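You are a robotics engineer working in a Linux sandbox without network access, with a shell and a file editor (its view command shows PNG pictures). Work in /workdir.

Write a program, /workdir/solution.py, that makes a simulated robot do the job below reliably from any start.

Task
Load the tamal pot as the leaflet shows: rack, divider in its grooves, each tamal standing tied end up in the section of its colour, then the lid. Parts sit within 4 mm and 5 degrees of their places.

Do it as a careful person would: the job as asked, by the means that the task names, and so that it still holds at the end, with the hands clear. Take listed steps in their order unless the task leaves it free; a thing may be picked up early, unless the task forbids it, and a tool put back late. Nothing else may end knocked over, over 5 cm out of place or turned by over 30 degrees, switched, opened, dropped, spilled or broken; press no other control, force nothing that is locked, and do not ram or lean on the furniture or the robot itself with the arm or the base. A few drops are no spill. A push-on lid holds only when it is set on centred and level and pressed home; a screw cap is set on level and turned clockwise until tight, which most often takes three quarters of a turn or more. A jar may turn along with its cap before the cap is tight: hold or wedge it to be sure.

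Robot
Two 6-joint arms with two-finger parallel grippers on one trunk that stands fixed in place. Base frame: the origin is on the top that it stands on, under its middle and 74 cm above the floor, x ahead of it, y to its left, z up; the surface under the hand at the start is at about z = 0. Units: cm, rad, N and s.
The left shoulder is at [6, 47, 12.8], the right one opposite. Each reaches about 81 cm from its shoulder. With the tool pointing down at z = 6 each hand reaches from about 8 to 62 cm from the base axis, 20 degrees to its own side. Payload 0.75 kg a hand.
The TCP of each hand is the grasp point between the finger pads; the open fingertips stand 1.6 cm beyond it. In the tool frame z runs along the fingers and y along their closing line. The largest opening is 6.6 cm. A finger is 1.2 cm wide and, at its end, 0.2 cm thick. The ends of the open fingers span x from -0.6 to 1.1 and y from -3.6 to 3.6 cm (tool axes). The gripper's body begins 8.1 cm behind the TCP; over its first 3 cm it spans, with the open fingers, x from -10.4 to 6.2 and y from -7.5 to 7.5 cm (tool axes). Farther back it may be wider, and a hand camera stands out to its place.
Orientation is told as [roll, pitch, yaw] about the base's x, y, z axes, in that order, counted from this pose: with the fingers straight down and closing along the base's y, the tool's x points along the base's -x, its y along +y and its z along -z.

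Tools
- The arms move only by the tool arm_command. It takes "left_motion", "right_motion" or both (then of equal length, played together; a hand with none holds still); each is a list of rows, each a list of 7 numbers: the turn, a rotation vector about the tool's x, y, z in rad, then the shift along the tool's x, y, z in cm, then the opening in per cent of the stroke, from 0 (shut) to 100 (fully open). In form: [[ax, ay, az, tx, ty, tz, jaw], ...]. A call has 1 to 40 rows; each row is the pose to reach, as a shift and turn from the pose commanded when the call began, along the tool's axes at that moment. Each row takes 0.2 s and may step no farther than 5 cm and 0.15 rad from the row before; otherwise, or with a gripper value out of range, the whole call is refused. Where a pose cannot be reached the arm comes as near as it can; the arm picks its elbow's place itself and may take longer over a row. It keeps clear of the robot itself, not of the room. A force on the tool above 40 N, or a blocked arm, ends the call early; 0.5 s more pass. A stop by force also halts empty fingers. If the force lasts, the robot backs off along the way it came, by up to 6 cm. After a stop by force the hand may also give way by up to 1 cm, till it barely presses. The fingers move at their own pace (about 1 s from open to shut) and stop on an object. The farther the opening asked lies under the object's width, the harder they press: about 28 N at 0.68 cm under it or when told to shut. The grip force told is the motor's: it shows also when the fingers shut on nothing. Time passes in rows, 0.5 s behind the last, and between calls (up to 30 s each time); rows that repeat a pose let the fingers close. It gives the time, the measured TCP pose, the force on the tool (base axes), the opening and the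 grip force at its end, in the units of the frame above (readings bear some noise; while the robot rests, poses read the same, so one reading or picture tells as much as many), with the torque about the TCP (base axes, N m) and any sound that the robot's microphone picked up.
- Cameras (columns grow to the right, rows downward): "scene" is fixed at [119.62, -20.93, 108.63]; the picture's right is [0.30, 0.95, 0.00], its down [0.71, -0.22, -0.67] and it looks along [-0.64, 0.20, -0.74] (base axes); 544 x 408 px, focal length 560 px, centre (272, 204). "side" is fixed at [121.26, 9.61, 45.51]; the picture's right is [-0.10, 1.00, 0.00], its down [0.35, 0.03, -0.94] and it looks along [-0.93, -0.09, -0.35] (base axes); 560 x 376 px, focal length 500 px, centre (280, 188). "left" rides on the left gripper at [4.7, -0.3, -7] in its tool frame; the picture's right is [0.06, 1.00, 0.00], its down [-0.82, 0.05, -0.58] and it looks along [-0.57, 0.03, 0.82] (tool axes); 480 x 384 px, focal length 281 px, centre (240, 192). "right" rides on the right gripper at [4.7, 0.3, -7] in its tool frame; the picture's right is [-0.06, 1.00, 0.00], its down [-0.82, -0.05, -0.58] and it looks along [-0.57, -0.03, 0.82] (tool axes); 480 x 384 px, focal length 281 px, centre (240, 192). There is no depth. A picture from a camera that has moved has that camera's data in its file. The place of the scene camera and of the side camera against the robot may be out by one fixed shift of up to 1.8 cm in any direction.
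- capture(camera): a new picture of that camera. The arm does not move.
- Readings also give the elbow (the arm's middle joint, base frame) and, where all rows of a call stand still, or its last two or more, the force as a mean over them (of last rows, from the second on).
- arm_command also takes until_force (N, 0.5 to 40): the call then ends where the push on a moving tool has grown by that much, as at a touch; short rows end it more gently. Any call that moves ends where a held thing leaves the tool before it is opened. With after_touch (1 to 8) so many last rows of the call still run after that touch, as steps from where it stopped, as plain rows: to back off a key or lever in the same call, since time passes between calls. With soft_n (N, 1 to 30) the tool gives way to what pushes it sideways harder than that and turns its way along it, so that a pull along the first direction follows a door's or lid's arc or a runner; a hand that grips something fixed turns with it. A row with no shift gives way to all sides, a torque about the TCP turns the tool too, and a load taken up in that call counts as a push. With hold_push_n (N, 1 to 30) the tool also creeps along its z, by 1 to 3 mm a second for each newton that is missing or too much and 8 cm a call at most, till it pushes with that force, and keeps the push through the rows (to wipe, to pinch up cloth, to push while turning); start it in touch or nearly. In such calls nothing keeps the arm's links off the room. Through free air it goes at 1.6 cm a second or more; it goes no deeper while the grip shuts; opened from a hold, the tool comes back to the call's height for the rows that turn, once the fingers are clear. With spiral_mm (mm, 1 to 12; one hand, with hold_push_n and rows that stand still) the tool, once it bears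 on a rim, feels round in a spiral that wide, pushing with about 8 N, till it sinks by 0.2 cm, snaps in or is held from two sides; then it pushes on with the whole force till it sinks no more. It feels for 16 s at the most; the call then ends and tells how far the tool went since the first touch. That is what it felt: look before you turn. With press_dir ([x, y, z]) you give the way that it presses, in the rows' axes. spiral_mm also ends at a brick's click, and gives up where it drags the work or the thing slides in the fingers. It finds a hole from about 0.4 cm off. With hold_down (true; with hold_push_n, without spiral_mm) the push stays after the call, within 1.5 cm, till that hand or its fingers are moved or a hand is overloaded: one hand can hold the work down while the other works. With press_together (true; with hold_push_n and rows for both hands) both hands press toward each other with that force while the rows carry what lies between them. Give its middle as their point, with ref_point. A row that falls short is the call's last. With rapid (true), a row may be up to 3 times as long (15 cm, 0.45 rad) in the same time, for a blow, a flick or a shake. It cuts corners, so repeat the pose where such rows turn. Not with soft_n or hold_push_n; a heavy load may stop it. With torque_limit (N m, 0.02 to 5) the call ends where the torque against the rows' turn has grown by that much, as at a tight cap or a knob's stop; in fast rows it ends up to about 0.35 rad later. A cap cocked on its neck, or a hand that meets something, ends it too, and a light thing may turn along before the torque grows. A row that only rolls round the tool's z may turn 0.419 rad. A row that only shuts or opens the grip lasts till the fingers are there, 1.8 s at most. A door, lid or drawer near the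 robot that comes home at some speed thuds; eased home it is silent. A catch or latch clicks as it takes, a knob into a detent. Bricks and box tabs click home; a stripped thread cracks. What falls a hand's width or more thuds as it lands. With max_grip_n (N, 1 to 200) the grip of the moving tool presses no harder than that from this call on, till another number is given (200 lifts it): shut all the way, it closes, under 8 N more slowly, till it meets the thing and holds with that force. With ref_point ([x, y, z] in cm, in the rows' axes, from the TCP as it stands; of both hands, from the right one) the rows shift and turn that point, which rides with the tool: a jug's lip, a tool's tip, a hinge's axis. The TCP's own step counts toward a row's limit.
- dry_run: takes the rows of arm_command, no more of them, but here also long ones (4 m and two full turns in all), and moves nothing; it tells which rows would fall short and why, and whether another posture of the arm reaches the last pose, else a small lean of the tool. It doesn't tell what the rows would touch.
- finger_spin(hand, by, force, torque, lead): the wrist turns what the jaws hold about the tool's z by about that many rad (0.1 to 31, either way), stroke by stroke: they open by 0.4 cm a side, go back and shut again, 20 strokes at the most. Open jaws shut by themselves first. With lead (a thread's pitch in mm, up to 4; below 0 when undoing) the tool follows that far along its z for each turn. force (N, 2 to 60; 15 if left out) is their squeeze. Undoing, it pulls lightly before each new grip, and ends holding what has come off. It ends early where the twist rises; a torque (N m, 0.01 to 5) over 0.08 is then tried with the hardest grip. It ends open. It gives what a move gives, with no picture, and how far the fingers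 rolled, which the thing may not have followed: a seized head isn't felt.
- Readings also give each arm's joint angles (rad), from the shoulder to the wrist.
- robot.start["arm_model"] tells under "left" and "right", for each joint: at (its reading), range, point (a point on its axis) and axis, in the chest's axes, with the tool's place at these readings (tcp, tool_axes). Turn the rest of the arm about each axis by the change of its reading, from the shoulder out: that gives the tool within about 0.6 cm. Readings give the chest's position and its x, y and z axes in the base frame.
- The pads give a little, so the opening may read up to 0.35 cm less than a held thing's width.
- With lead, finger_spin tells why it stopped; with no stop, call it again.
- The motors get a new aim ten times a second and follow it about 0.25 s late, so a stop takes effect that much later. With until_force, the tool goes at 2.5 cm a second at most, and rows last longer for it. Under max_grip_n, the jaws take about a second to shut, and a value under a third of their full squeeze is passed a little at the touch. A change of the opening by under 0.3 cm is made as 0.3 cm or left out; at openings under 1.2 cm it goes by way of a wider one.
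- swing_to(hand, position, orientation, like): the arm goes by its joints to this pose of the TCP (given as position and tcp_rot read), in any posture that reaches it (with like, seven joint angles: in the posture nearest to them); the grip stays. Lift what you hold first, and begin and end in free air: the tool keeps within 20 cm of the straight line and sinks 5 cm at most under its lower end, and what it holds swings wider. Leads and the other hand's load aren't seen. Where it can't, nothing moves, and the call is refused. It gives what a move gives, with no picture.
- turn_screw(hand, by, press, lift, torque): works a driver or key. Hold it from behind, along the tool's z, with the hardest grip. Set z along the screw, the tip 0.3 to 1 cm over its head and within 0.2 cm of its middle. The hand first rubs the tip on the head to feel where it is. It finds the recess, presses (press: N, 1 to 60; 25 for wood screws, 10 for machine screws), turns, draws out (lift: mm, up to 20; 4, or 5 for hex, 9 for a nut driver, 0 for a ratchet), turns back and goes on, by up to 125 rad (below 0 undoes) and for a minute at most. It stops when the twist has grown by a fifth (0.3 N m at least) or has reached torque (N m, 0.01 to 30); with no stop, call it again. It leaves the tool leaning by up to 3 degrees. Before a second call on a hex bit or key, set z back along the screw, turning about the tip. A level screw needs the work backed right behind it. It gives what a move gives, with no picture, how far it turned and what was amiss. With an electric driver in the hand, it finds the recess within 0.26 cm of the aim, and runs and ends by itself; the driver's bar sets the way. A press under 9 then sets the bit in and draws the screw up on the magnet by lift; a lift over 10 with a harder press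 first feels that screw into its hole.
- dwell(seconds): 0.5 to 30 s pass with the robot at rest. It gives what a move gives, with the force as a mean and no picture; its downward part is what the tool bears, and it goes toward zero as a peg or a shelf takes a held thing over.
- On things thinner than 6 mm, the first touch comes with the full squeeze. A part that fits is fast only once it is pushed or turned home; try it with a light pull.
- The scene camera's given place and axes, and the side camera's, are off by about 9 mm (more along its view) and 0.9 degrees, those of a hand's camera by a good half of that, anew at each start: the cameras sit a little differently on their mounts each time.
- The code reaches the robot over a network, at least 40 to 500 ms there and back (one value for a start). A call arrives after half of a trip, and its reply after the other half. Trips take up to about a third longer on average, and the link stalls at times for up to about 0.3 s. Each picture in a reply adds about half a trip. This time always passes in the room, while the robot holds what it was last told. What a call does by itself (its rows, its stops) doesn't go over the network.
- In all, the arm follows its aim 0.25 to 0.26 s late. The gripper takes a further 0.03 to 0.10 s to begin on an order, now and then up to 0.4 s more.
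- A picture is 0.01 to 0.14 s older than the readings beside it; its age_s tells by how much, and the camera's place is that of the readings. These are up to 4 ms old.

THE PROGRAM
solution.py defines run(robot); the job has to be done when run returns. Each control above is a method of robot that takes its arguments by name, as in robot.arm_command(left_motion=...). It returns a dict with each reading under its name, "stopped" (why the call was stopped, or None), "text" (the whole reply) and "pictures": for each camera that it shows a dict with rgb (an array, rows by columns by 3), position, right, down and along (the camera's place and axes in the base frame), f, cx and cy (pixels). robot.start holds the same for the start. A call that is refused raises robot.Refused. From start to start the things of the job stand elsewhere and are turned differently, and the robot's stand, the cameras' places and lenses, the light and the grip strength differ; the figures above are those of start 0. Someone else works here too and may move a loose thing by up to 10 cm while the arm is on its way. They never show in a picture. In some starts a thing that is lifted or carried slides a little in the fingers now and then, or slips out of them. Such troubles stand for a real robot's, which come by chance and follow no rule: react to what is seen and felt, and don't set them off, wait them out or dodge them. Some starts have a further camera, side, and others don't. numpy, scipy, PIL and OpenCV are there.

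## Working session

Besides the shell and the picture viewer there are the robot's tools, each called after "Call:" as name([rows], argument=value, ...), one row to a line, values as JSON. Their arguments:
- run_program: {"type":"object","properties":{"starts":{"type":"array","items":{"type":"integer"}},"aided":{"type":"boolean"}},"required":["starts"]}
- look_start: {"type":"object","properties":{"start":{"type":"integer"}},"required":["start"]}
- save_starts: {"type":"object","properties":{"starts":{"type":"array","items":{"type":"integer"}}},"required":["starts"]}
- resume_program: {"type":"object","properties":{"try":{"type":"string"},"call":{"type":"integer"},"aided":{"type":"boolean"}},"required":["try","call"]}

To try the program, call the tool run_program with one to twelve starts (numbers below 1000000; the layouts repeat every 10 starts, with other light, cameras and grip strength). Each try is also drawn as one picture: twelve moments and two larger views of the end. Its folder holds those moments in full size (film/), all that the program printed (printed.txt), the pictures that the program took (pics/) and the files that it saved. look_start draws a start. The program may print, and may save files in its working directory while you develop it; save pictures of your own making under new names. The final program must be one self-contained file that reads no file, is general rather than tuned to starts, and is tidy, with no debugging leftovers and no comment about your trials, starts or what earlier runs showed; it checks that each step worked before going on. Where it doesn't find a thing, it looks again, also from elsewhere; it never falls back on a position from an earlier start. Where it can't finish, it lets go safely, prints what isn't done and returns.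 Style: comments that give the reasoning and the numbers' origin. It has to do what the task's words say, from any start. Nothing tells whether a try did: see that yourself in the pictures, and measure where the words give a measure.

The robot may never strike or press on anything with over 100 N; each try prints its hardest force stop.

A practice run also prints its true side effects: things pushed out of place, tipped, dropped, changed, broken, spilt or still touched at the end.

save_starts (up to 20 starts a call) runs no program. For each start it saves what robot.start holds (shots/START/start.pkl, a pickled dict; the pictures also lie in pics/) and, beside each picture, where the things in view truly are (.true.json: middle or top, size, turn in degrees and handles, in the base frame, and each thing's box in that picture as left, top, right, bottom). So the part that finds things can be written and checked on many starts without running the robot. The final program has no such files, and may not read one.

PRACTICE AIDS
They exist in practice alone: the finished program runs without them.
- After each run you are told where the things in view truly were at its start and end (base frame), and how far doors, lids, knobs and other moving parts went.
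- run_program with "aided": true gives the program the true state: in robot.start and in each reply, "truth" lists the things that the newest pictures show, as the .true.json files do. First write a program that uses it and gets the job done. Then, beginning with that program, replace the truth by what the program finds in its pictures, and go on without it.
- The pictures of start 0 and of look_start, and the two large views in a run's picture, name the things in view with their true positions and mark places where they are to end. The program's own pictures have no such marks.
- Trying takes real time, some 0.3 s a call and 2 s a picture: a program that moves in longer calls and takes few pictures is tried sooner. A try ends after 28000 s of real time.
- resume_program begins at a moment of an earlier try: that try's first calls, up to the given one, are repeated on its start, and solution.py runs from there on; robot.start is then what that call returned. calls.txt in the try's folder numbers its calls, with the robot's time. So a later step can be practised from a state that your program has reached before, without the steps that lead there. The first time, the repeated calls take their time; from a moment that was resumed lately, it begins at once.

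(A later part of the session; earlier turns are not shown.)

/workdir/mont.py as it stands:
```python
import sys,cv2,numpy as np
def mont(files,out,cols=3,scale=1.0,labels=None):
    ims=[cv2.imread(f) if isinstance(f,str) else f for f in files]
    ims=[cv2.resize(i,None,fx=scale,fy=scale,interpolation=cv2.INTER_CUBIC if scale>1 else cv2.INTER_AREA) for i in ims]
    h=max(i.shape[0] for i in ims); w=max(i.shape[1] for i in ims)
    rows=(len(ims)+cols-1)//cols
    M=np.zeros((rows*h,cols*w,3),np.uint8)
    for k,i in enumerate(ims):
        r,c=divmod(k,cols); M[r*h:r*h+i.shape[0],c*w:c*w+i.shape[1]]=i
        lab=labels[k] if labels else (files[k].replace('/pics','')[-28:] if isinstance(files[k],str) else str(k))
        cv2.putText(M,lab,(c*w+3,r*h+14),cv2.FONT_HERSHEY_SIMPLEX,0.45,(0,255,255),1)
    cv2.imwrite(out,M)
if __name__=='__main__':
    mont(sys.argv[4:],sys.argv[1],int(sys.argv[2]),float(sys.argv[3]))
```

View /workdir/tmp/m.png

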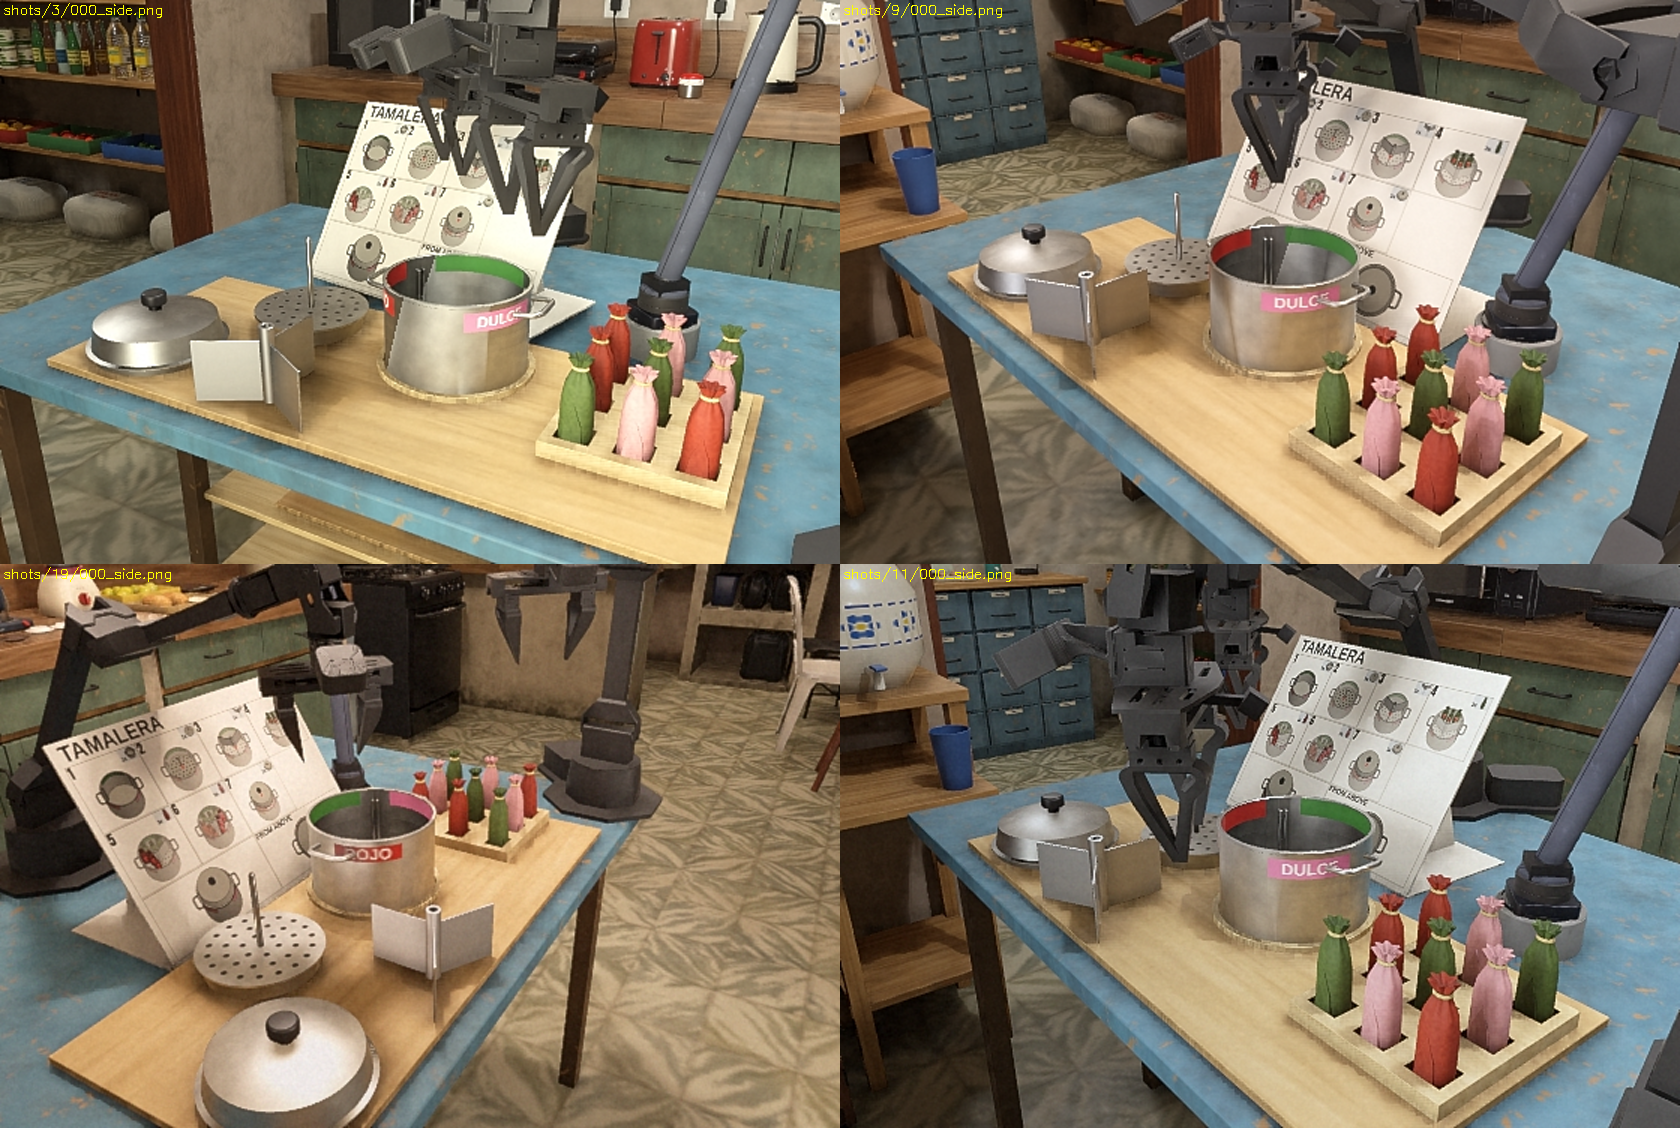

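View /workdir/tmp/m2.png

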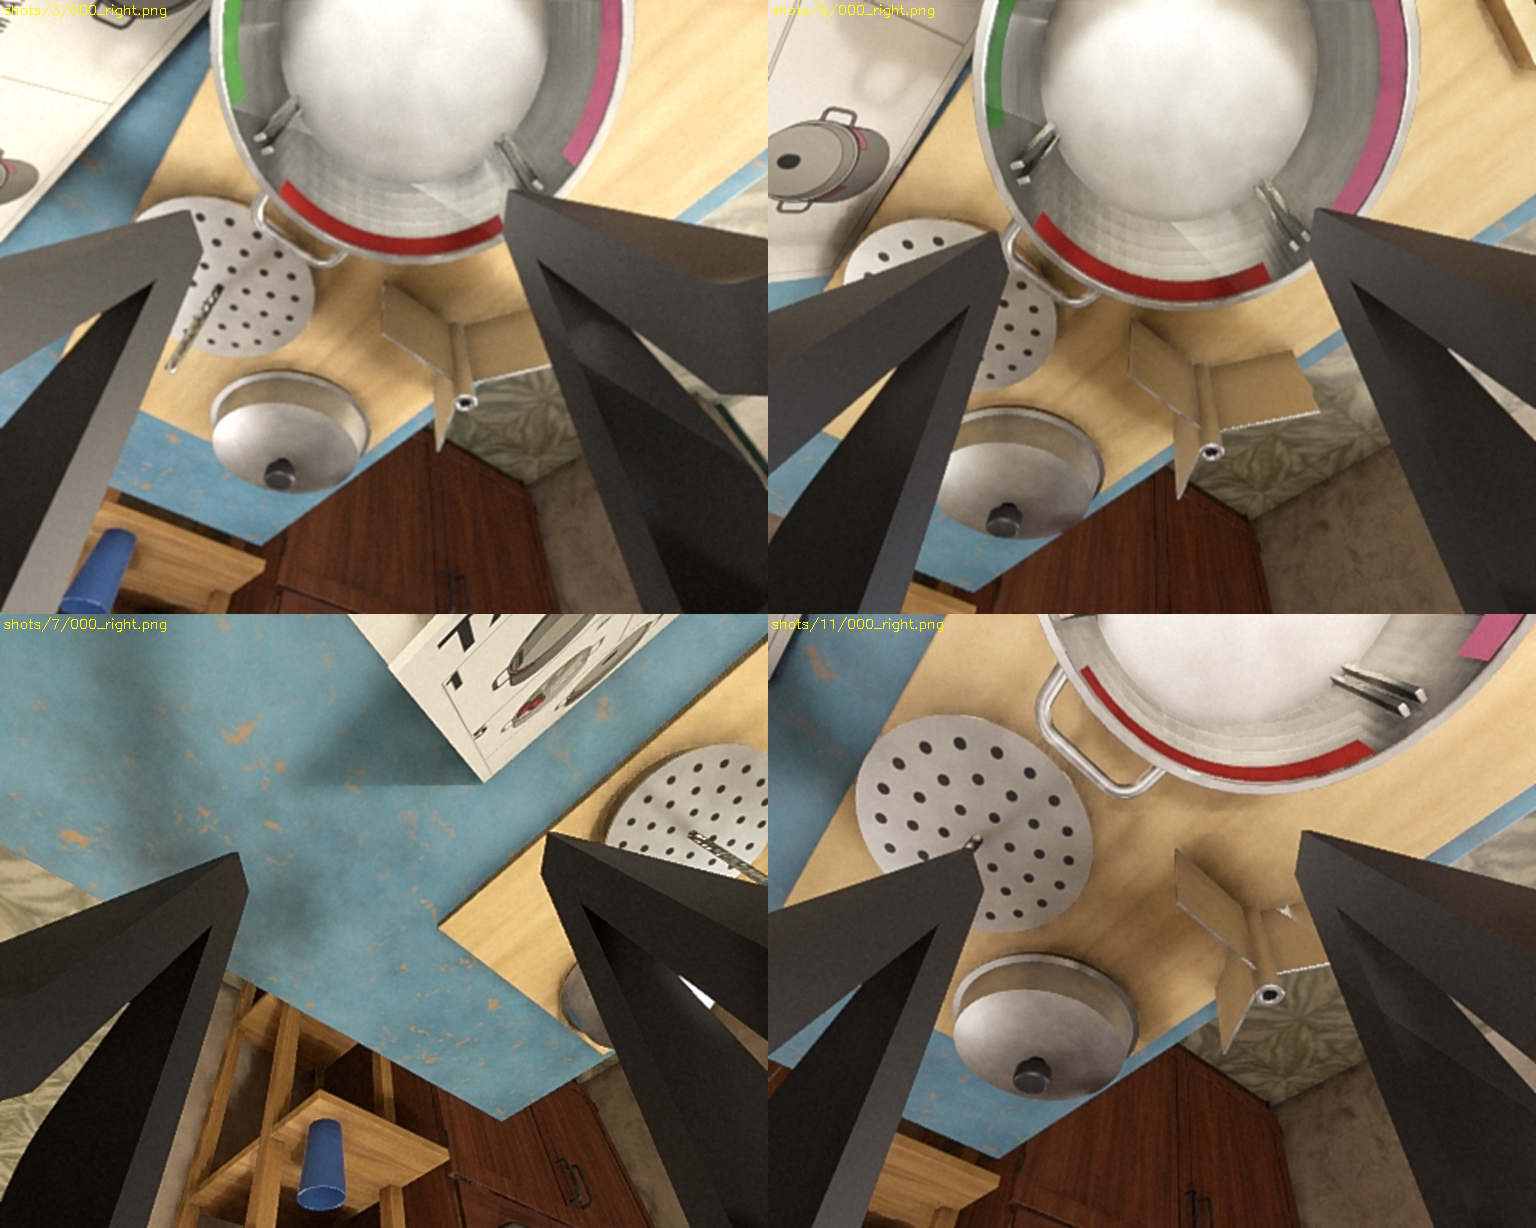

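Call:
look_start(start=9)

```text
t: 0.0
left_position: [28.09, 21.56, 31.73]
left_tcp_rot: [0.014, 0.012, -0.004]
left_force: [0.1, 0.2, -0.5]
left_ft_torque: [0.02, -0.03, -0.01]
left_finger_gap: 6.59
left_gripper_force: 0.0
left_joint angles: [0.855, -0.019, 0.0, 1.292, 0.0, 1.888, 0.852]
left_elbow: [9.51, 42.91, 42.9]
right_position: [28.61, -2.7, 24.56]
right_tcp_rot: [-0.021, 0.011, 0.009]
right_force: [-0.6, -0.2, 0.1]
right_ft_torque: [0.0, -0.02, 0.01]
right_finger_gap: 6.59
right_gripper_force: 0.1
right_joint angles: [1.1, 0.613, 0.0, 0.595, 0.0, 1.957, 1.089]
right_elbow: [16.01, -27.29, 33.89]
chest position: [-0.0, 0.01, 12.8]
chest axes: [[1.0, -0.0002, 0.0], [0.0002, 1.0, 0.0], [0.0, 0.0, 1.0]]
pictures: runs/002_start9/pics/000_scene.png, runs/002_start9/pics/000_right.png, runs/002_start9/pics/000_left.png, runs/002_start9/pics/000_side.png
```

View /workdir/runs/002_start9/pics/000_side.png

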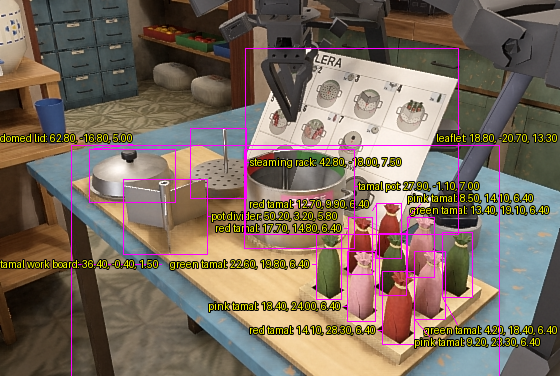

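```bash
cd /workdir; ls -R runs; python3 - <<'E'
import json,glob,pickle,numpy as np
for s in sorted(int(p.split('/')[1]) for p in glob.glob('shots/*/start.pkl')):
    d=pickle.load(open(f'shots/{s}/start.pkl','rb'))
    P=d['pictures']
    print(s,[(c,P[c]['position'].round(0).tolist(),P[c]['f'],P[c]['rgb'].shape[:2]) for c in ('scene','side') if c in P],P['left']['f'],P['right']['f'])
E
```

```text
runs:
002_start9

runs/002_start9:
pics

runs/002_start9/pics:
000_left.json
000_left.png
000_right.json
000_right.png
000_scene.json
000_scene.png
000_side.json
000_side.png
0 [('scene', [120.0, -21.0, 109.0], 560.5, (408, 544)), ('side', [121.0, 10.0, 46.0], 500.1, (376, 560))] 280.7 280.7
2 [('scene', [97.0, -22.0, 76.0], 397.2, (408, 544)), ('side', [37.0, 113.0, 59.0], 516.5, (376, 560))] 280.7 280.7
3 [('scene', [101.0, -36.0, 63.0], 433.7, (408, 544)), ('side', [57.0, 78.0, 46.0], 516.5, (376, 560))] 280.7 280.7
4 [('scene', [97.0, -14.0, 81.0], 423.5, (408, 544)), ('side', [23.0, 81.0, 45.0], 516.5, (376, 560))] 280.7 280.7
5 [('scene', [93.0, -7.0, 88.0], 427.4, (408, 544)), ('side', [32.0, 86.0, 37.0], 516.5, (376, 560))] 280.7 280.7
6 [('scene', [128.0, 3.0, 104.0], 560.5, (408, 544)), ('side', [114.0, -31.0, 47.0], 516.5, (376, 560))] 280.7 280.7
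7 [('scene', [112.0, -32.0, 111.0], 560.5, (408, 544)), ('side', [153.0, -18.0, 41.0], 516.5, (376, 560))] 280.7 280.7
8 [('scene', [109.0, 2.0, 71.0], 493.0, (408, 544)), ('side', [20.0, 84.0, 44.0], 516.5, (376, 560))] 280.7 280.7
9 [('scene', [115.0, 1.0, 62.0], 519.7, (408, 544)), ('side', [27.0, 81.0, 51.0], 516.5, (376, 560))] 280.7 280.7
10 [('scene', [103.0, -30.0, 71.0], 438.7, (408, 544)), ('side', [18.0, 80.0, 49.0], 509.2, (376, 560))] 280.7 280.7
11 [('scene', [141.0, -12.0, 81.0], 560.5, (408, 544)), ('side', [23.0, 80.0, 45.0], 516.5, (376, 560))] 280.7 280.7
12 [('scene', [82.0, -34.0, 87.0], 384.2, (408, 544)), ('side', [30.0, 81.0, 36.0], 516.5, (376, 560))] 280.7 280.7
14 [('scene', [104.0, -12.0, 73.0], 423.3, (408, 544)), ('side', [-20.0, 60.0, 45.0], 490.1, (376, 560))] 280.7 280.7
15 [('scene', [92.0, -3.0, 89.0], 429.5, (408, 544)), ('side', [111.0, -39.0, 44.0], 516.5, (376, 560))] 280.7 280.7
16 [('scene', [104.0, -7.0, 77.0], 453.2, (408, 544)), ('side', [-43.0, 29.0, 47.0], 516.5, (376, 560))] 280.7 280.7
18 [('scene', [101.0, 4.0, 81.0], 475.2, (408, 544)), ('side', [-18.0, 67.0, 42.0], 516.5, (376, 560))] 280.7 280.7
19 [('scene', [39.0, 73.0, 69.0], 560.5, (408, 544)), ('side', [116.0, -18.0, 53.0], 470.2, (376, 560))] 280.7 280.7
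```

```bash
mkdir -p /workdir/dev; cd /workdir; cat > dev/explib.py <<'E'
import numpy as np, pickle, time
from scipy.spatial.transform import Rotation as Rot
DOWN=np.diag([-1.,1,-1])
def rpy(r): return Rot.from_euler('xyz',r).as_matrix()@DOWN
def ori(yaw=0,pitch=0,roll=0): return rpy(np.radians([roll,pitch,yaw]))
LOG=[]
def slim(r):
    o={k:v for k,v in r.items() if k not in('pictures',)}
    o['pictures']={c:dict(p) for c,p in r.get('pictures',{}).items()}
    return o
class Arm:
    def __init__(s,robot,side):
        s.robot=robot; s.side=side; s.take(robot.start); s.cp=s.p.copy(); s.cR=s.R.copy(); s.jaw=min(100,s.gap/6.6*100)
    def take(s,r):
        s.r=r; s.p=np.array(r[s.side+'_position']); s.R=rpy(r[s.side+'_tcp_rot']); s.gap=r[s.side+'_finger_gap']; s.F=np.array(r[s.side+'_force'])
    def rows(s,p,R,jaw,v=3.5,w=0.12,hold=1):
        d=s.cR.T@(np.array(p)-s.cp); a=Rot.from_matrix(s.cR.T@R).as_rotvec()
        n=int(max(1,np.ceil(max(np.linalg.norm(d)/v,np.linalg.norm(a)/w))))
        rows=[[*(a*k/n),*(d*k/n),jaw] for k in range(1,n+1)]
        return [[float(x) for x in r] for r in rows+[rows[-1]]*hold]
    def go(s,p=None,R=None,jaw=None,v=3.5,w=0.12,hold=1,tag='',**kw):
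        p=s.cp if p is None else np.array(p,float); R=s.cR if R is None else R
        if jaw is not None: s.jaw=jaw
        rows=s.rows(p,R,s.jaw,v,w,hold)
        if len(rows)>40:
            s.go((p+s.cp)/2,s.cR@Rot.from_rotvec(Rot.from_matrix(s.cR.T@R).as_rotvec()/2).as_matrix(),None,v,w,0,**kw); return s.go(p,R,None,v,w,hold,tag,**kw)
        r=s.robot.arm_command(**{s.side+'_motion':rows},**kw)
        s.take(r); s.cp=p.copy(); s.cR=R.copy()
        e=Rot.from_matrix(s.R@R.T).as_rotvec()
        print(tag,s.side,'t',r['t'],'cmd',p.round(2),'err',(s.p-p).round(2),np.degrees(e).round(1),'F',s.F,'gap',s.gap,r[s.side+'_gripper_force'],'stop',r['stopped'],list(r['pictures']))
        if r['stopped']: print(r['text']); s.cp=s.p.copy(); s.cR=s.R.copy()
        LOG.append(dict(kind='go',side=s.side,tag=tag,p=p,R=R,r=slim(r)))
        return r
    def dry(s,p,R):
        d=s.cR.T@(np.array(p)-s.cp); a=Rot.from_matrix(s.cR.T@R).as_rotvec()
        r=s.robot.dry_run(**{s.side+'_motion':[[float(x) for x in (*a,*d,s.jaw)]]})
        print('dry',s.side,p,r['text'][:400]); return r
def cap(robot,cam,tag=''):
    r=robot.capture(camera=cam); LOG.append(dict(kind='cap',side=cam,tag=tag,r=slim(r))); return r
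def save(robot):
    pickle.dump(dict(start=slim(robot.start),log=LOG),open('log.pkl','wb'))
E
cat > dev/e1.py <<'E'
def run(robot):
    try:
        R=Arm(robot,'right'); L=Arm(robot,'left')
        r=R.go([28,-3,32],ori(0),tag='up'); print(r['text']); print(r.keys())
        r=cap(robot,'right'); print(r['text']); print(r.keys())
        R.dry([62.8,-16.8,8],ori(0)); R.dry([62.8,-16.8,20],ori(0));R.dry([62.8,-16.8,30],ori(0)); R.dry([50,3,30],ori(0)); R.dry([50,3,24],ori(0)); R.dry([50,3,10],ori(0))
        R.dry([28,-1,35],ori(0)); R.dry([28,-1,40],ori(0)); R.dry([14,19,12],ori(0));
        L.dry([14,28,10],ori(0)); L.dry([14,28,28],ori(0)); L.dry([4.2,18.4,10],ori(0)); L.dry([4.2,18.4,10],ori(-90)); L.dry([4.2,18.4,10],ori(-135));L.dry([12.7,9.9,10],ori(-90)); L.dry([50,3,24],ori(0))
        R.go([22,-1,28],ori(0,15),tag='pot'); cap(robot,'right','pot1')
        R.go([28,-1,22],ori(0,30),tag='pot'); cap(robot,'right','pot2')
        R.go([30,-12,30],ori(0,0),tag='rack')
        R.go([38,-18,20],ori(0,0),tag='rack'); cap(robot,'right','rack1')
        R.go([43,-18,22],ori(0,30),tag='rack'); cap(robot,'right','rack2')
        R.go([56,-17,16],ori(0,0),tag='lid'); cap(robot,'right','lid1')
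        R.go([50,-10,22],ori(0,0),tag='')
        R.go([45,0,18],ori(30,0),tag='div'); cap(robot,'right','div1')
        R.go([45,-10,26],ori(0,0),tag='')
        R.go([42,-12,26],ori(-100,0),tag='')
        R.go([36,-12,24],ori(-110,-25),tag='leaflet'); cap(robot,'right','leaf1')
        R.go([45,-20,30],ori(0,0),tag='')
        L.go([20,26,24],ori(-90,0),tag='tray'); cap(robot,'left','tray1')
        L.go([18,24,20],ori(-135,0),tag='tray'); cap(robot,'left','tray2')
        L.go([14,22,22],ori(-135,25),tag='tray'); cap(robot,'left','tray3')
        cap(robot,'scene')
    finally: save(robot)
E
cat dev/explib.py dev/e1.py > solution.py
```

```text
(no output)
```

Call:
run_program(starts=[9], aided=true)

```text
start 9: the program ran to its end; ended at 56 s after 44 calls; force stops 0; side effects: none; picture: runs/003_start9/film.png
truly, at the start (base frame, cm): steaming rack middle [42.8, -18.0, 7.5], turned 135.0 degrees; pot divider middle [50.2, 3.2, 5.8], turned -165.0 degrees; green tamal middle [13.4, 19.1, 6.4], turned 135.0 degrees; green tamal middle [22.6, 19.8, 6.4], turned 135.0 degrees; green tamal middle [4.2, 18.4, 6.4], turned 135.0 degrees; red tamal middle [14.1, 28.3, 6.4], turned 135.0 degrees; red tamal middle [12.7, 9.9, 6.4], turned 135.0 degrees; red tamal middle [17.7, 14.8, 6.4], turned 135.0 degrees; pink tamal middle [18.4, 24.0, 6.4], turned 135.0 degrees; pink tamal middle [9.2, 23.3, 6.4], turned 135.0 degrees; pink tamal middle [8.5, 14.1, 6.4], turned 135.0 degrees; domed lid middle [62.8, -16.8, 5.0], turned 135.0 degrees; tamal pot middle [27.9, -1.1, 7.0], turned 135.0 degrees; tamal work board middle [36.4, -0.4, 1.5], turned 135.0 degrees; leaflet middle [18.8, -20.7, 13.3], turned 137.0 degrees
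truly, at the end (base frame, cm): steaming rack middle [42.8, -18.0, 7.5], turned 135.0 degrees; pot divider middle [50.2, 3.2, 5.8], turned -165.0 degrees; green tamal middle [13.4, 19.1, 6.4], turned 135.0 degrees; green tamal middle [22.6, 19.8, 6.4], turned 135.0 degrees; green tamal middle [4.3, 18.4, 6.4], turned 135.0 degrees; red tamal middle [14.2, 28.3, 6.4], turned 135.0 degrees; red tamal middle [12.7, 9.9, 6.4], turned 135.0 degrees; red tamal middle [17.7, 14.8, 6.4], turned 135.0 degrees; pink tamal middle [18.4, 24.0, 6.4], turned 135.0 degrees; pink tamal middle [9.2, 23.3, 6.4], turned 135.0 degrees; pink tamal middle [8.5, 14.1, 6.4], turned 135.0 degrees; domed lid middle [62.8, -16.8, 5.0], turned 135.0 degrees; tamal pot middle [27.9, -1.1, 7.0], turned 135.0 degrees; tamal work board middle [36.4, -0.4, 1.5], turned 135.0 degrees; leaflet middle [18.6, -20.7, 13.3], turned 136.0 degrees

lid right t 26.0 cmd [ 56. -17.  16.] err [-5.91 -0.32  4.82] [2.  3.4 0.5] F [-6.  -3.   1.1] gap 6.59 0.0 stop None []
 right t 28.1 cmd [ 50. -10.  22.] err [-0.09 -7.36 -0.17] [2.7 2.6 0.6] F [-2.  -0.7  0.6] gap 6.59 0.1 stop stopped in row 2 (right hand): the arm was blocked (upper arm on something outside); the commanded pose is now the measured one []
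t: 28.1
left_position: [28.09, 21.58, 31.76]
left_tcp_rot: [0.015, 0.012, -0.003]
left_force: [-0.7, 1.2, -0.4]
left_ft_torque: [-0.01, -0.02, -0.05]
left_finger_gap: 6.59
left_gripper_force: 0.1
left_joint angles: [0.857, -0.019, 0.0, 1.292, -0.002, 1.888, 0.852]
left_elbow: [9.51, 42.91, 42.9]
right_position: [49.91, -17.36, 21.83]
right_tcp_rot: [0.047, 0.045, 0.011]
right_force: [-2.0, -0.7, 0.6]
right_ft_torque: [0.03, -0.02, -0.01]
right_finger_gap: 6.59
right_gripper_force: 0.1
right_joint angles: [0.569, 0.857, 0.0, 0.234, 0.072, 2.063, 0.593]
right_elbow: [28.4, -32.7, 27.9]
right hand out of reach, approached as far as the arm can: row 1 (row 1: the arm is stretched; short by 1.9 cm and 0.0 rad)
right joints allow a turn about the tool's z of: [2.443, -3.665]
the right upper arm leant on something, up to 41 N
chest position: [-0.0, 0.02, 12.8]
chest axes: [[1.0, 0.0001, 0.0002], [-0.0001, 1.0, -0.0004], [-0.0002, 0.0004, 1.0]]
hardest press of base, trunk or arm so far: 41 N
stops so far: 2
stopped in row 2 (right hand): the arm was blocked (upper arm on something outside); the commanded pose is now the measured one
div right t 29.4 cmd [45.  0. 18.] err [  4.78 -17.06   4.05] [  2.1   2.5 -28.7] F [-1.  -1.9 -0.9] gap 6.59 0.0 stop None []
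 right t 32.4 cmd [ 45. -10.  26.] err [  0.26 -15.54   2.94] [  1.9   3.2 -27.1] F [5.2 2.6 1.9] gap 6.59 0.0 stop None []
 right t 36.6 cmd [ 42. -12.  26.] err [ -0.18 -14.36   3.2 ] [  2.    3.  -27.9] F [3.4 1.3 2.9] gap 6.59 0.0 stop None []
leaflet right t 38.5 cmd [ 36. -12.  24.] err [  1.19 -12.24   4.22] [  7.3  -0.1 -25.7] F [-4.  -3.  -2.9] gap 6.59 0.1 stop None []
 right t 43.9 cmd [ 45. -20.  30.] err [ -3.3  -15.78   2.31] [  6.9   0.9 -26. ] F [ 0.  -0.1 -1.5] gap 6.59 0.0 stop None []
tray left t 47.9 cmd [20. 26. 24.] err [ 0.2  -0.06  0.06] [ 0.1 -0.3  0.6] F [ 1.5 -0.6  1.2] gap 6.59 0.1 stop None []
tray left t 51.3 cmd [18. 24. 20.] err [0.23 0.06 0.32] [-0.3 -0.4  0.5] F [0.8 0.5 1.2] gap 6.59 0.1 stop None []
tray left t 54.1 cmd [14. 22. 22.] err [ 0.07  0.36 -0.11] [ 0.2 -0.4 -0. ] F [ 0.9  1.5 -1.7] gap 6.59 0.0 stop None []
```

```bash
cd /workdir; ls runs/003_start9 runs/003_start9/pics; head -c 9000 runs/003_start9/printed.txt
```

```text
runs/003_start9:
calls.txt
film
film.png
log.pkl
pics
printed.txt
solution.py

runs/003_start9/pics:
000_left.json
000_left.png
000_right.json
000_right.png
000_scene.json
000_scene.png
000_side.json
000_side.png
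002_right.json
002_right.png
022_right.json
022_right.png
024_right.json
024_right.png
028_right.json
028_right.png
031_right.json
031_right.png
034_right.json
034_right.png
037_right.json
037_right.png
043_right.json
043_right.png
047_left.json
047_left.png
050_left.json
050_left.png
052_left.json
052_left.png
053_scene.json
053_scene.png
up right t 1.2 cmd [28. -3. 32.] err [ 0.42  0.   -4.25] [-0.3 -0.   0.7] F [-0.9 -0.9 -0.7] gap 6.59 0.0 stop None []
t: 1.2
left_position: [28.01, 21.52, 31.73]
left_tcp_rot: [0.012, 0.016, -0.005]
left_force: [-0.9, 0.2, -0.3]
left_ft_torque: [-0.01, -0.05, 0.05]
left_finger_gap: 6.59
left_gripper_force: 0.0
left_joint angles: [0.855, -0.019, 0.0, 1.292, 0.005, 1.888, 0.852]
left_elbow: [9.51, 42.91, 42.9]
right_position: [28.42, -3.0, 27.75]
right_tcp_rot: [-0.005, 0.0, 0.012]
right_force: [-0.9, -0.9, -0.7]
right_ft_torque: [0.0, 0.0, 0.06]
right_finger_gap: 6.59
right_gripper_force: 0.0
right_joint angles: [1.1, 0.745, 0.0, 0.227, -0.002, 2.175, 1.086]
right_elbow: [17.2, -25.0, 30.8]
right hand out of reach, approached as far as the arm can: row 2 (row 2: joint 5 at its end (1 is at the shoulder); short by 2.2 cm and 0.0 rad)
right joints allow a turn about the tool's z of: [1.92, -4.014]
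chest position: [-0.0, 0.01, 12.8]
chest axes: [[1.0, 0.0, 0.0], [0.0, 1.0, 0.0], [0.0, 0.0, 1.0]]
dict_keys(['stopped', 'text', 't', 'left_position', 'left_tcp_rot', 'left_force', 'left_ft_torque', 'left_finger_gap', 'left_gripper_force', 'left_joint angles', 'left_elbow', 'right_position', 'right_tcp_rot', 'right_force', 'right_ft_torque', 'right_finger_gap', 'right_gripper_force', 'right_joint angles', 'right_elbow', 'right hand out of reach, approached as far as the arm can', "right joints allow a turn about the tool's z of", 'chest position', 'chest axes', 'truth', 'pictures'])
taken
dict_keys(['stopped', 'text', 'taken', 'truth', 'pictures'])
dry right [62.8, -16.8, 8] right hand would fall short: row 1 (row 1: the arm is stretched; short by 13.3 cm and 0.0 rad; no clear posture reaches the last pose from here; it does with the tool turned by [0.367, -0.367, 0.0] rad about the base axes)
dry right [62.8, -16.8, 20] right hand would fall short: row 1 (row 1: the arm is stretched; short by 25.8 cm and 0.0 rad; no clear posture reaches the last pose from here)
dry right [62.8, -16.8, 30] right hand would fall short: row 1 (row 1: joint 5 at its end (1 is at the shoulder); short by 35.0 cm and 0.0 rad; no clear posture reaches the last pose from here)
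dry right [50, 3, 30] right hand would fall short: row 1 (row 1: joint 5 at its end (1 is at the shoulder); short by 22.7 cm and 0.0 rad; no clear posture reaches the last pose from here)
dry right [50, 3, 24] right hand would fall short: row 1 (row 1: joint 5 at its end (1 is at the shoulder); short by 23.7 cm and 0.0 rad; no clear posture reaches the last pose from here)
dry right [50, 3, 10] right hand would fall short: row 1 (row 1: the arm is stretched; short by 27.2 cm and 0.0 rad; no clear posture reaches the last pose from here)
dry right [28, -1, 35] right hand would fall short: row 1 (row 1: joint 5 at its end (1 is at the shoulder); short by 3.6 cm and 0.0 rad; no clear posture reaches the last pose from here; it does with the tool turned by [0.524, 0.0, 0.0] rad about the base axes)
dry right [28, -1, 40] right hand would fall short: row 1 (row 1: joint 5 at its end (1 is at the shoulder); short by 8.2 cm and 0.0 rad; no clear posture reaches the last pose from here)
dry right [14, 19, 12] right hand would fall short: row 1 (row 1: the arm is stretched; short by 27.0 cm and 0.0 rad; no clear posture reaches the last pose from here)
dry left [14, 28, 10] every row is in reach
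dry left [14, 28, 28] every row is in reach
dry left [4.2, 18.4, 10] every row is in reach
dry left [4.2, 18.4, 10] every row is in reach
dry left [4.2, 18.4, 10] every row is in reach
dry left [12.7, 9.9, 10] every row is in reach
dry left [50, 3, 24] left hand would fall short: row 1 (row 1: joint 5 at its end (1 is at the shoulder); short by 13.3 cm and 0.0 rad; no clear posture reaches the last pose from here)
pot right t 12.2 cmd [22. -1. 28.] err [ 0.45  0.15 -5.32] [-1.3  0.3  0.2] F [3.2 6.  1.8] gap 6.59 0.1 stop None []
pot right t 15.3 cmd [28. -1. 22.] err [-1.46  0.05 -2.48] [-0.3 -3.2  0.4] F [3.7 4.2 0.6] gap 6.59 0.1 stop stopped in row 4 (right hand): the arm was blocked (upper arm on something outside); the commanded pose is now the measured one []
t: 15.3
left_position: [28.1, 21.59, 31.75]
left_tcp_rot: [0.015, 0.012, -0.003]
left_force: [0.1, 1.1, 0.0]
left_ft_torque: [-0.05, 0.01, 0.01]
left_finger_gap: 6.59
left_gripper_force: 0.1
left_joint angles: [0.855, -0.019, 0.0, 1.292, 0.0, 1.888, 0.852]
left_elbow: [9.51, 42.91, 42.9]
right_position: [26.54, -0.95, 19.52]
right_tcp_rot: [-0.007, 0.468, 0.003]
right_force: [3.7, 4.2, 0.6]
right_ft_torque: [0.0, -0.06, -0.02]
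right_finger_gap: 6.59
right_gripper_force: 0.1
right_joint angles: [1.002, 0.827, 0.0, 0.452, 0.449, 2.089, 1.178]
right_elbow: [20.09, -24.99, 28.71]
right joints allow a turn about the tool's z of: [1.745, -4.189]
the right upper arm leant on something, up to 33 N
chest position: [-0.0, 0.01, 12.8]
chest axes: [[1.0, 0.0, 0.0], [0.0, 1.0, 0.0], [0.0, 0.0, 1.0]]
hardest press of base, trunk or arm so far: 32 N
stops so far: 1
stopped in row 4 (right hand): the arm was blocked (upper arm on something outside); the commanded pose is now the measured one
rack right t 18.2 cmd [ 30. -12.  30.] err [-0.15  0.23 -0.29] [0.2 0.5 0.1] F [2.2 4.  2.2] gap 6.59 0.1 stop None []
rack right t 20.5 cmd [ 38. -18.  20.] err [-0.21  0.14  0.19] [0.9 0.  0. ] F [1.7 0.7 1.3] gap 6.59 0.1 stop None []
rack right t 23.4 cmd [ 43. -18.  22.] err [-1.21 -0.1  -0.25] [ 0.9 -4.8  0.3] F [-4.4 -3.8 -2.1] gap 6.59 0.0 stop None []
lid right t 26.0 cmd [ 56. -17.  16.] err [-5.91 -0.32  4.82] [2.  3.4 0.5] F [-6.  -3.   1.1] gap 6.59 0.0 stop None []
 right t 28.1 cmd [ 50. -10.  22.] err [-0.09 -7.36 -0.17] [2.7 2.6 0.6] F [-2.  -0.7  0.6] gap 6.59 0.1 stop stopped in row 2 (right hand): the arm was blocked (upper arm on something outside); the commanded pose is now the measured one []
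t: 28.1
left_position: [28.09, 21.58, 31.76]
left_tcp_rot: [0.015, 0.012, -0.003]
left_force: [-0.7, 1.2, -0.4]
left_ft_torque: [-0.01, -0.02, -0.05]
left_finger_gap: 6.59
left_gripper_force: 0.1
left_joint angles: [0.857, -0.019, 0.0, 1.292, -0.002, 1.888, 0.852]
left_elbow: [9.51, 42.91, 42.9]
right_position: [49.91, -17.36, 21.83]
right_tcp_rot: [0.047, 0.045, 0.011]
right_force: [-2.0, -0.7, 0.6]
right_ft_torque: [0.03, -0.02, -0.01]
right_finger_gap: 6.59
right_gripper_force: 0.1
right_joint angles: [0.569, 0.857, 0.0, 0.234, 0.072, 2.063, 0.593]
right_elbow: [28.4, -32.7, 27.9]
right hand out of reach, approached as far as the arm can: row 1 (row 1: the arm is stretched; short by 1.9 cm and 0.0 rad)
right joints allow a turn about the tool's z of: [2.443, -3.665]
the right upper arm leant on something, up to 41 N
chest position: [-0.0, 0.02, 12.8]
chest axes: [[1.0, 0.0001, 0.0002], [-0.0001, 1.0, -0.0004], [-0.0002, 0.0004, 1.0]]
hardest press of base, trunk or arm so far: 41 N
stops so far: 2
stopped in row 2 (right hand): the arm was blocked (upper arm on something outside); the commanded pose is now the measured one
div right t 29.4 cmd [45.  0. 18.] err [  4.78 -17.06   4.05] [  2.1   2.5 -28.7] F [-1.  -1.9 -0.9] gap 6.59 0.0 stop None []
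 right t 32.4 cmd [ 45. -10.  26.] err [  0.26 -15.54   2.94] [  1.9   3.2 -27.1] F [5.2 2.6 1.9] gap 6.59 0.0 stop None []
 right t 36.6 cmd [ 42. -12.  26.] err [ -0.18 -14.36   3.2 ] [  2.    3.  -27.9] F [3.4 1.3 2.9] gap 6.59 0.0 stop None []
leaflet right t 38.5 cmd [ 36. -12.  24.] err [  1.19 -12.24   4.22] [  7.3  -0.1 -25.7] F [-4.  -3.  -2.9] gap 6.59 0.1 stop None []
 right t 43.9 cmd [ 45. -20.  30.] err [ -3.3  -15.78   2.31] [  6.9   0.9 -26. ] F [ 0.  -0.1 -1.5] gap 6.59 0.0 stop None []
tray left t 47.9 cmd [20. 26. 24.] err [ 0.2  -0.06  0.06] [ 0.1 -0.3  0.6] F [ 1.5 -0.6  1.2] gap 6.59 0.1 stop None []
tray left t 51.3 cmd [18. 24. 20.] err [0.23 0.06 0.32] [-0.3 -0.4  0.5] F [0.8 0.5 1.2] gap 6.59 0.1 stop None []
tray left t 54.1 cmd [14. 22. 22.] err [ 0.07  0.36 -0.11] [ 0.2 -0.4 -0. ] F [ 0.9  1.5 -1.7] gap 6.59 0.0 stop None []
```

```bash
cd /workdir; P=runs/003_start9/pics; python3 mont.py tmp/m.png 3 1.15 $P/{022,028,031,034,037,043}_right.png $P/{047,050,052}_left.png
```

```text
(no output)
```

View /workdir/tmp/m.png

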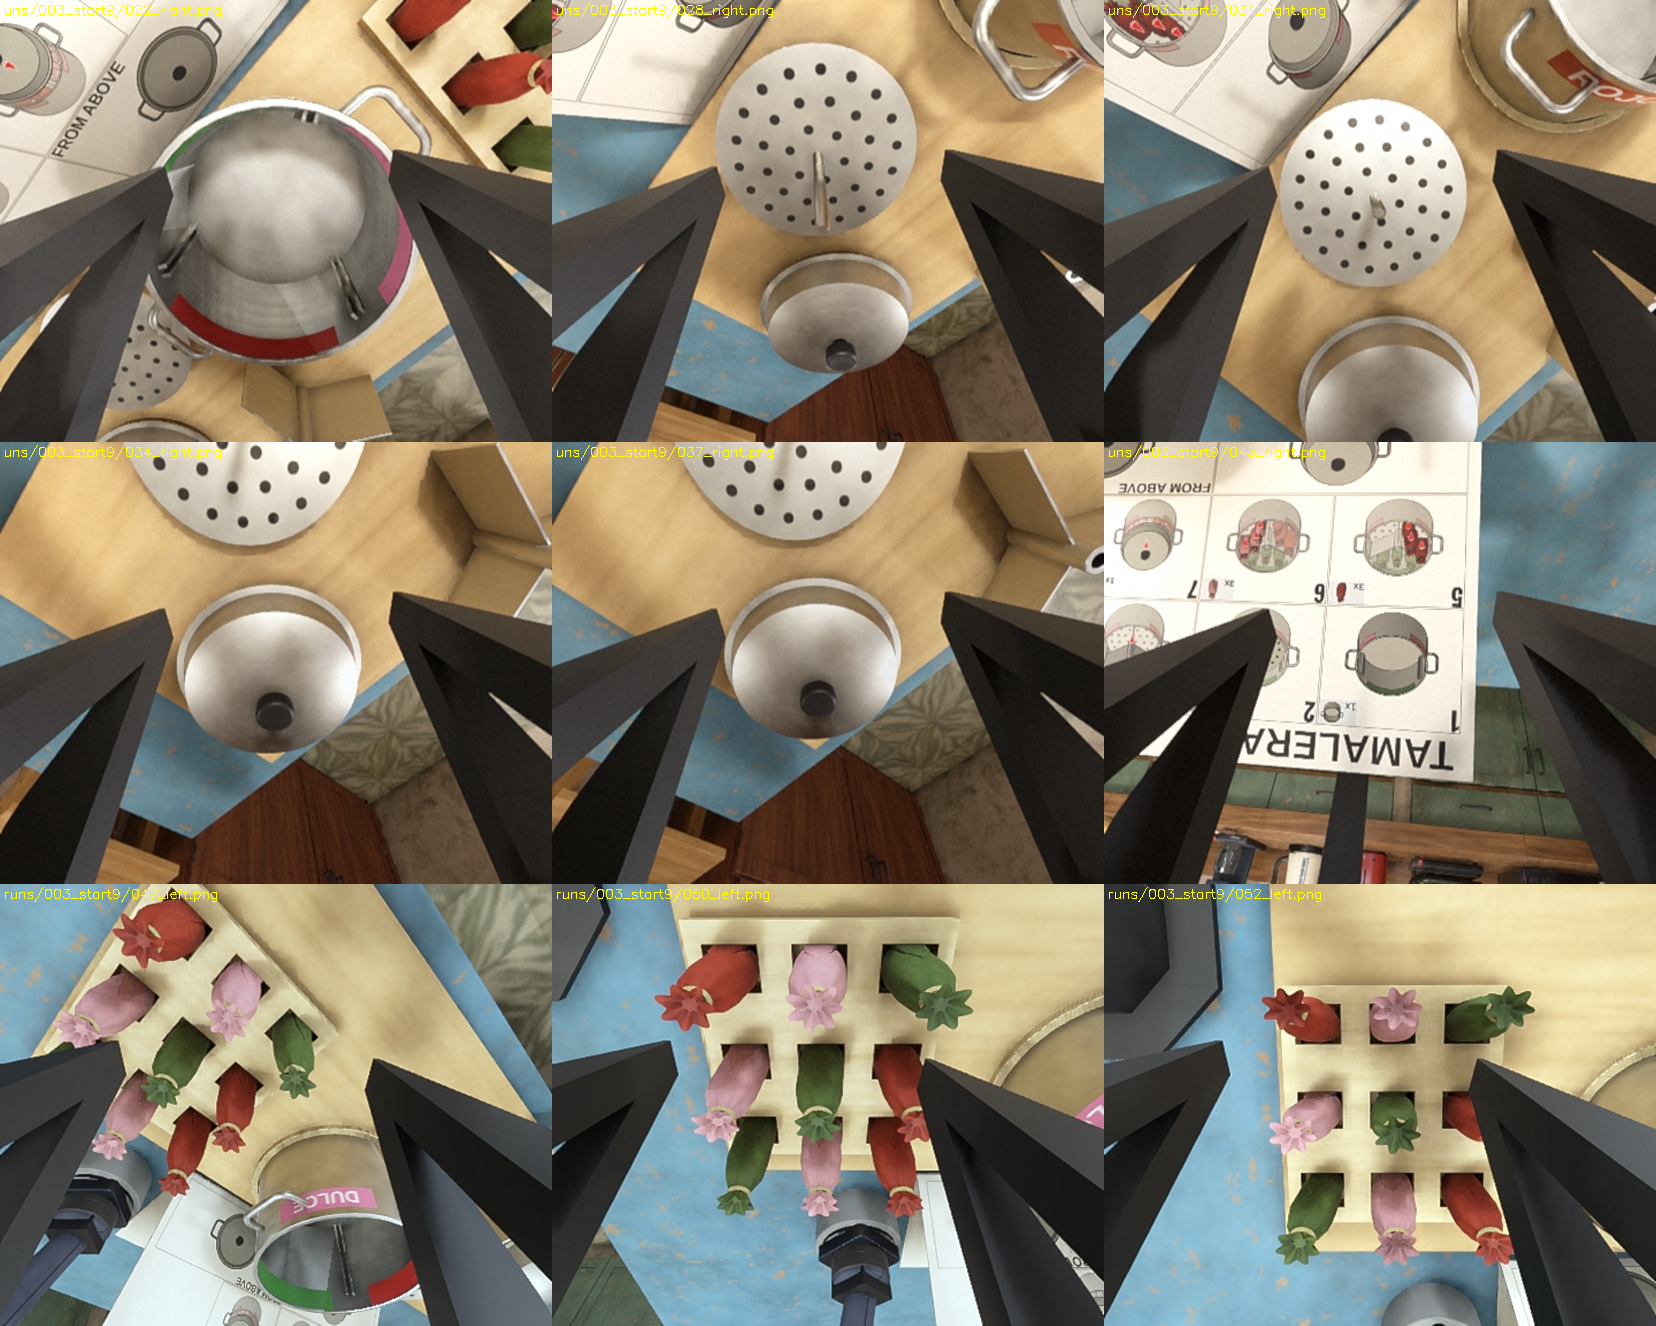

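```bash
cd /workdir; python3 - <<'E'
import cv2,numpy as np
a=cv2.imread('runs/003_start9/pics/043_right.png')[30:300,0:340]
a=cv2.resize(cv2.rotate(a,cv2.ROTATE_180),None,fx=3,fy=3,interpolation=cv2.INTER_CUBIC)
b=cv2.imread('shots/9/pics/000_side.png')[45:225,280:470]
b=cv2.resize(b,None,fx=4.5,fy=4.5,interpolation=cv2.INTER_CUBIC)
cv2.imwrite('tmp/m.png',np.hstack([a,b]))
E
```

```text
(no output)
```

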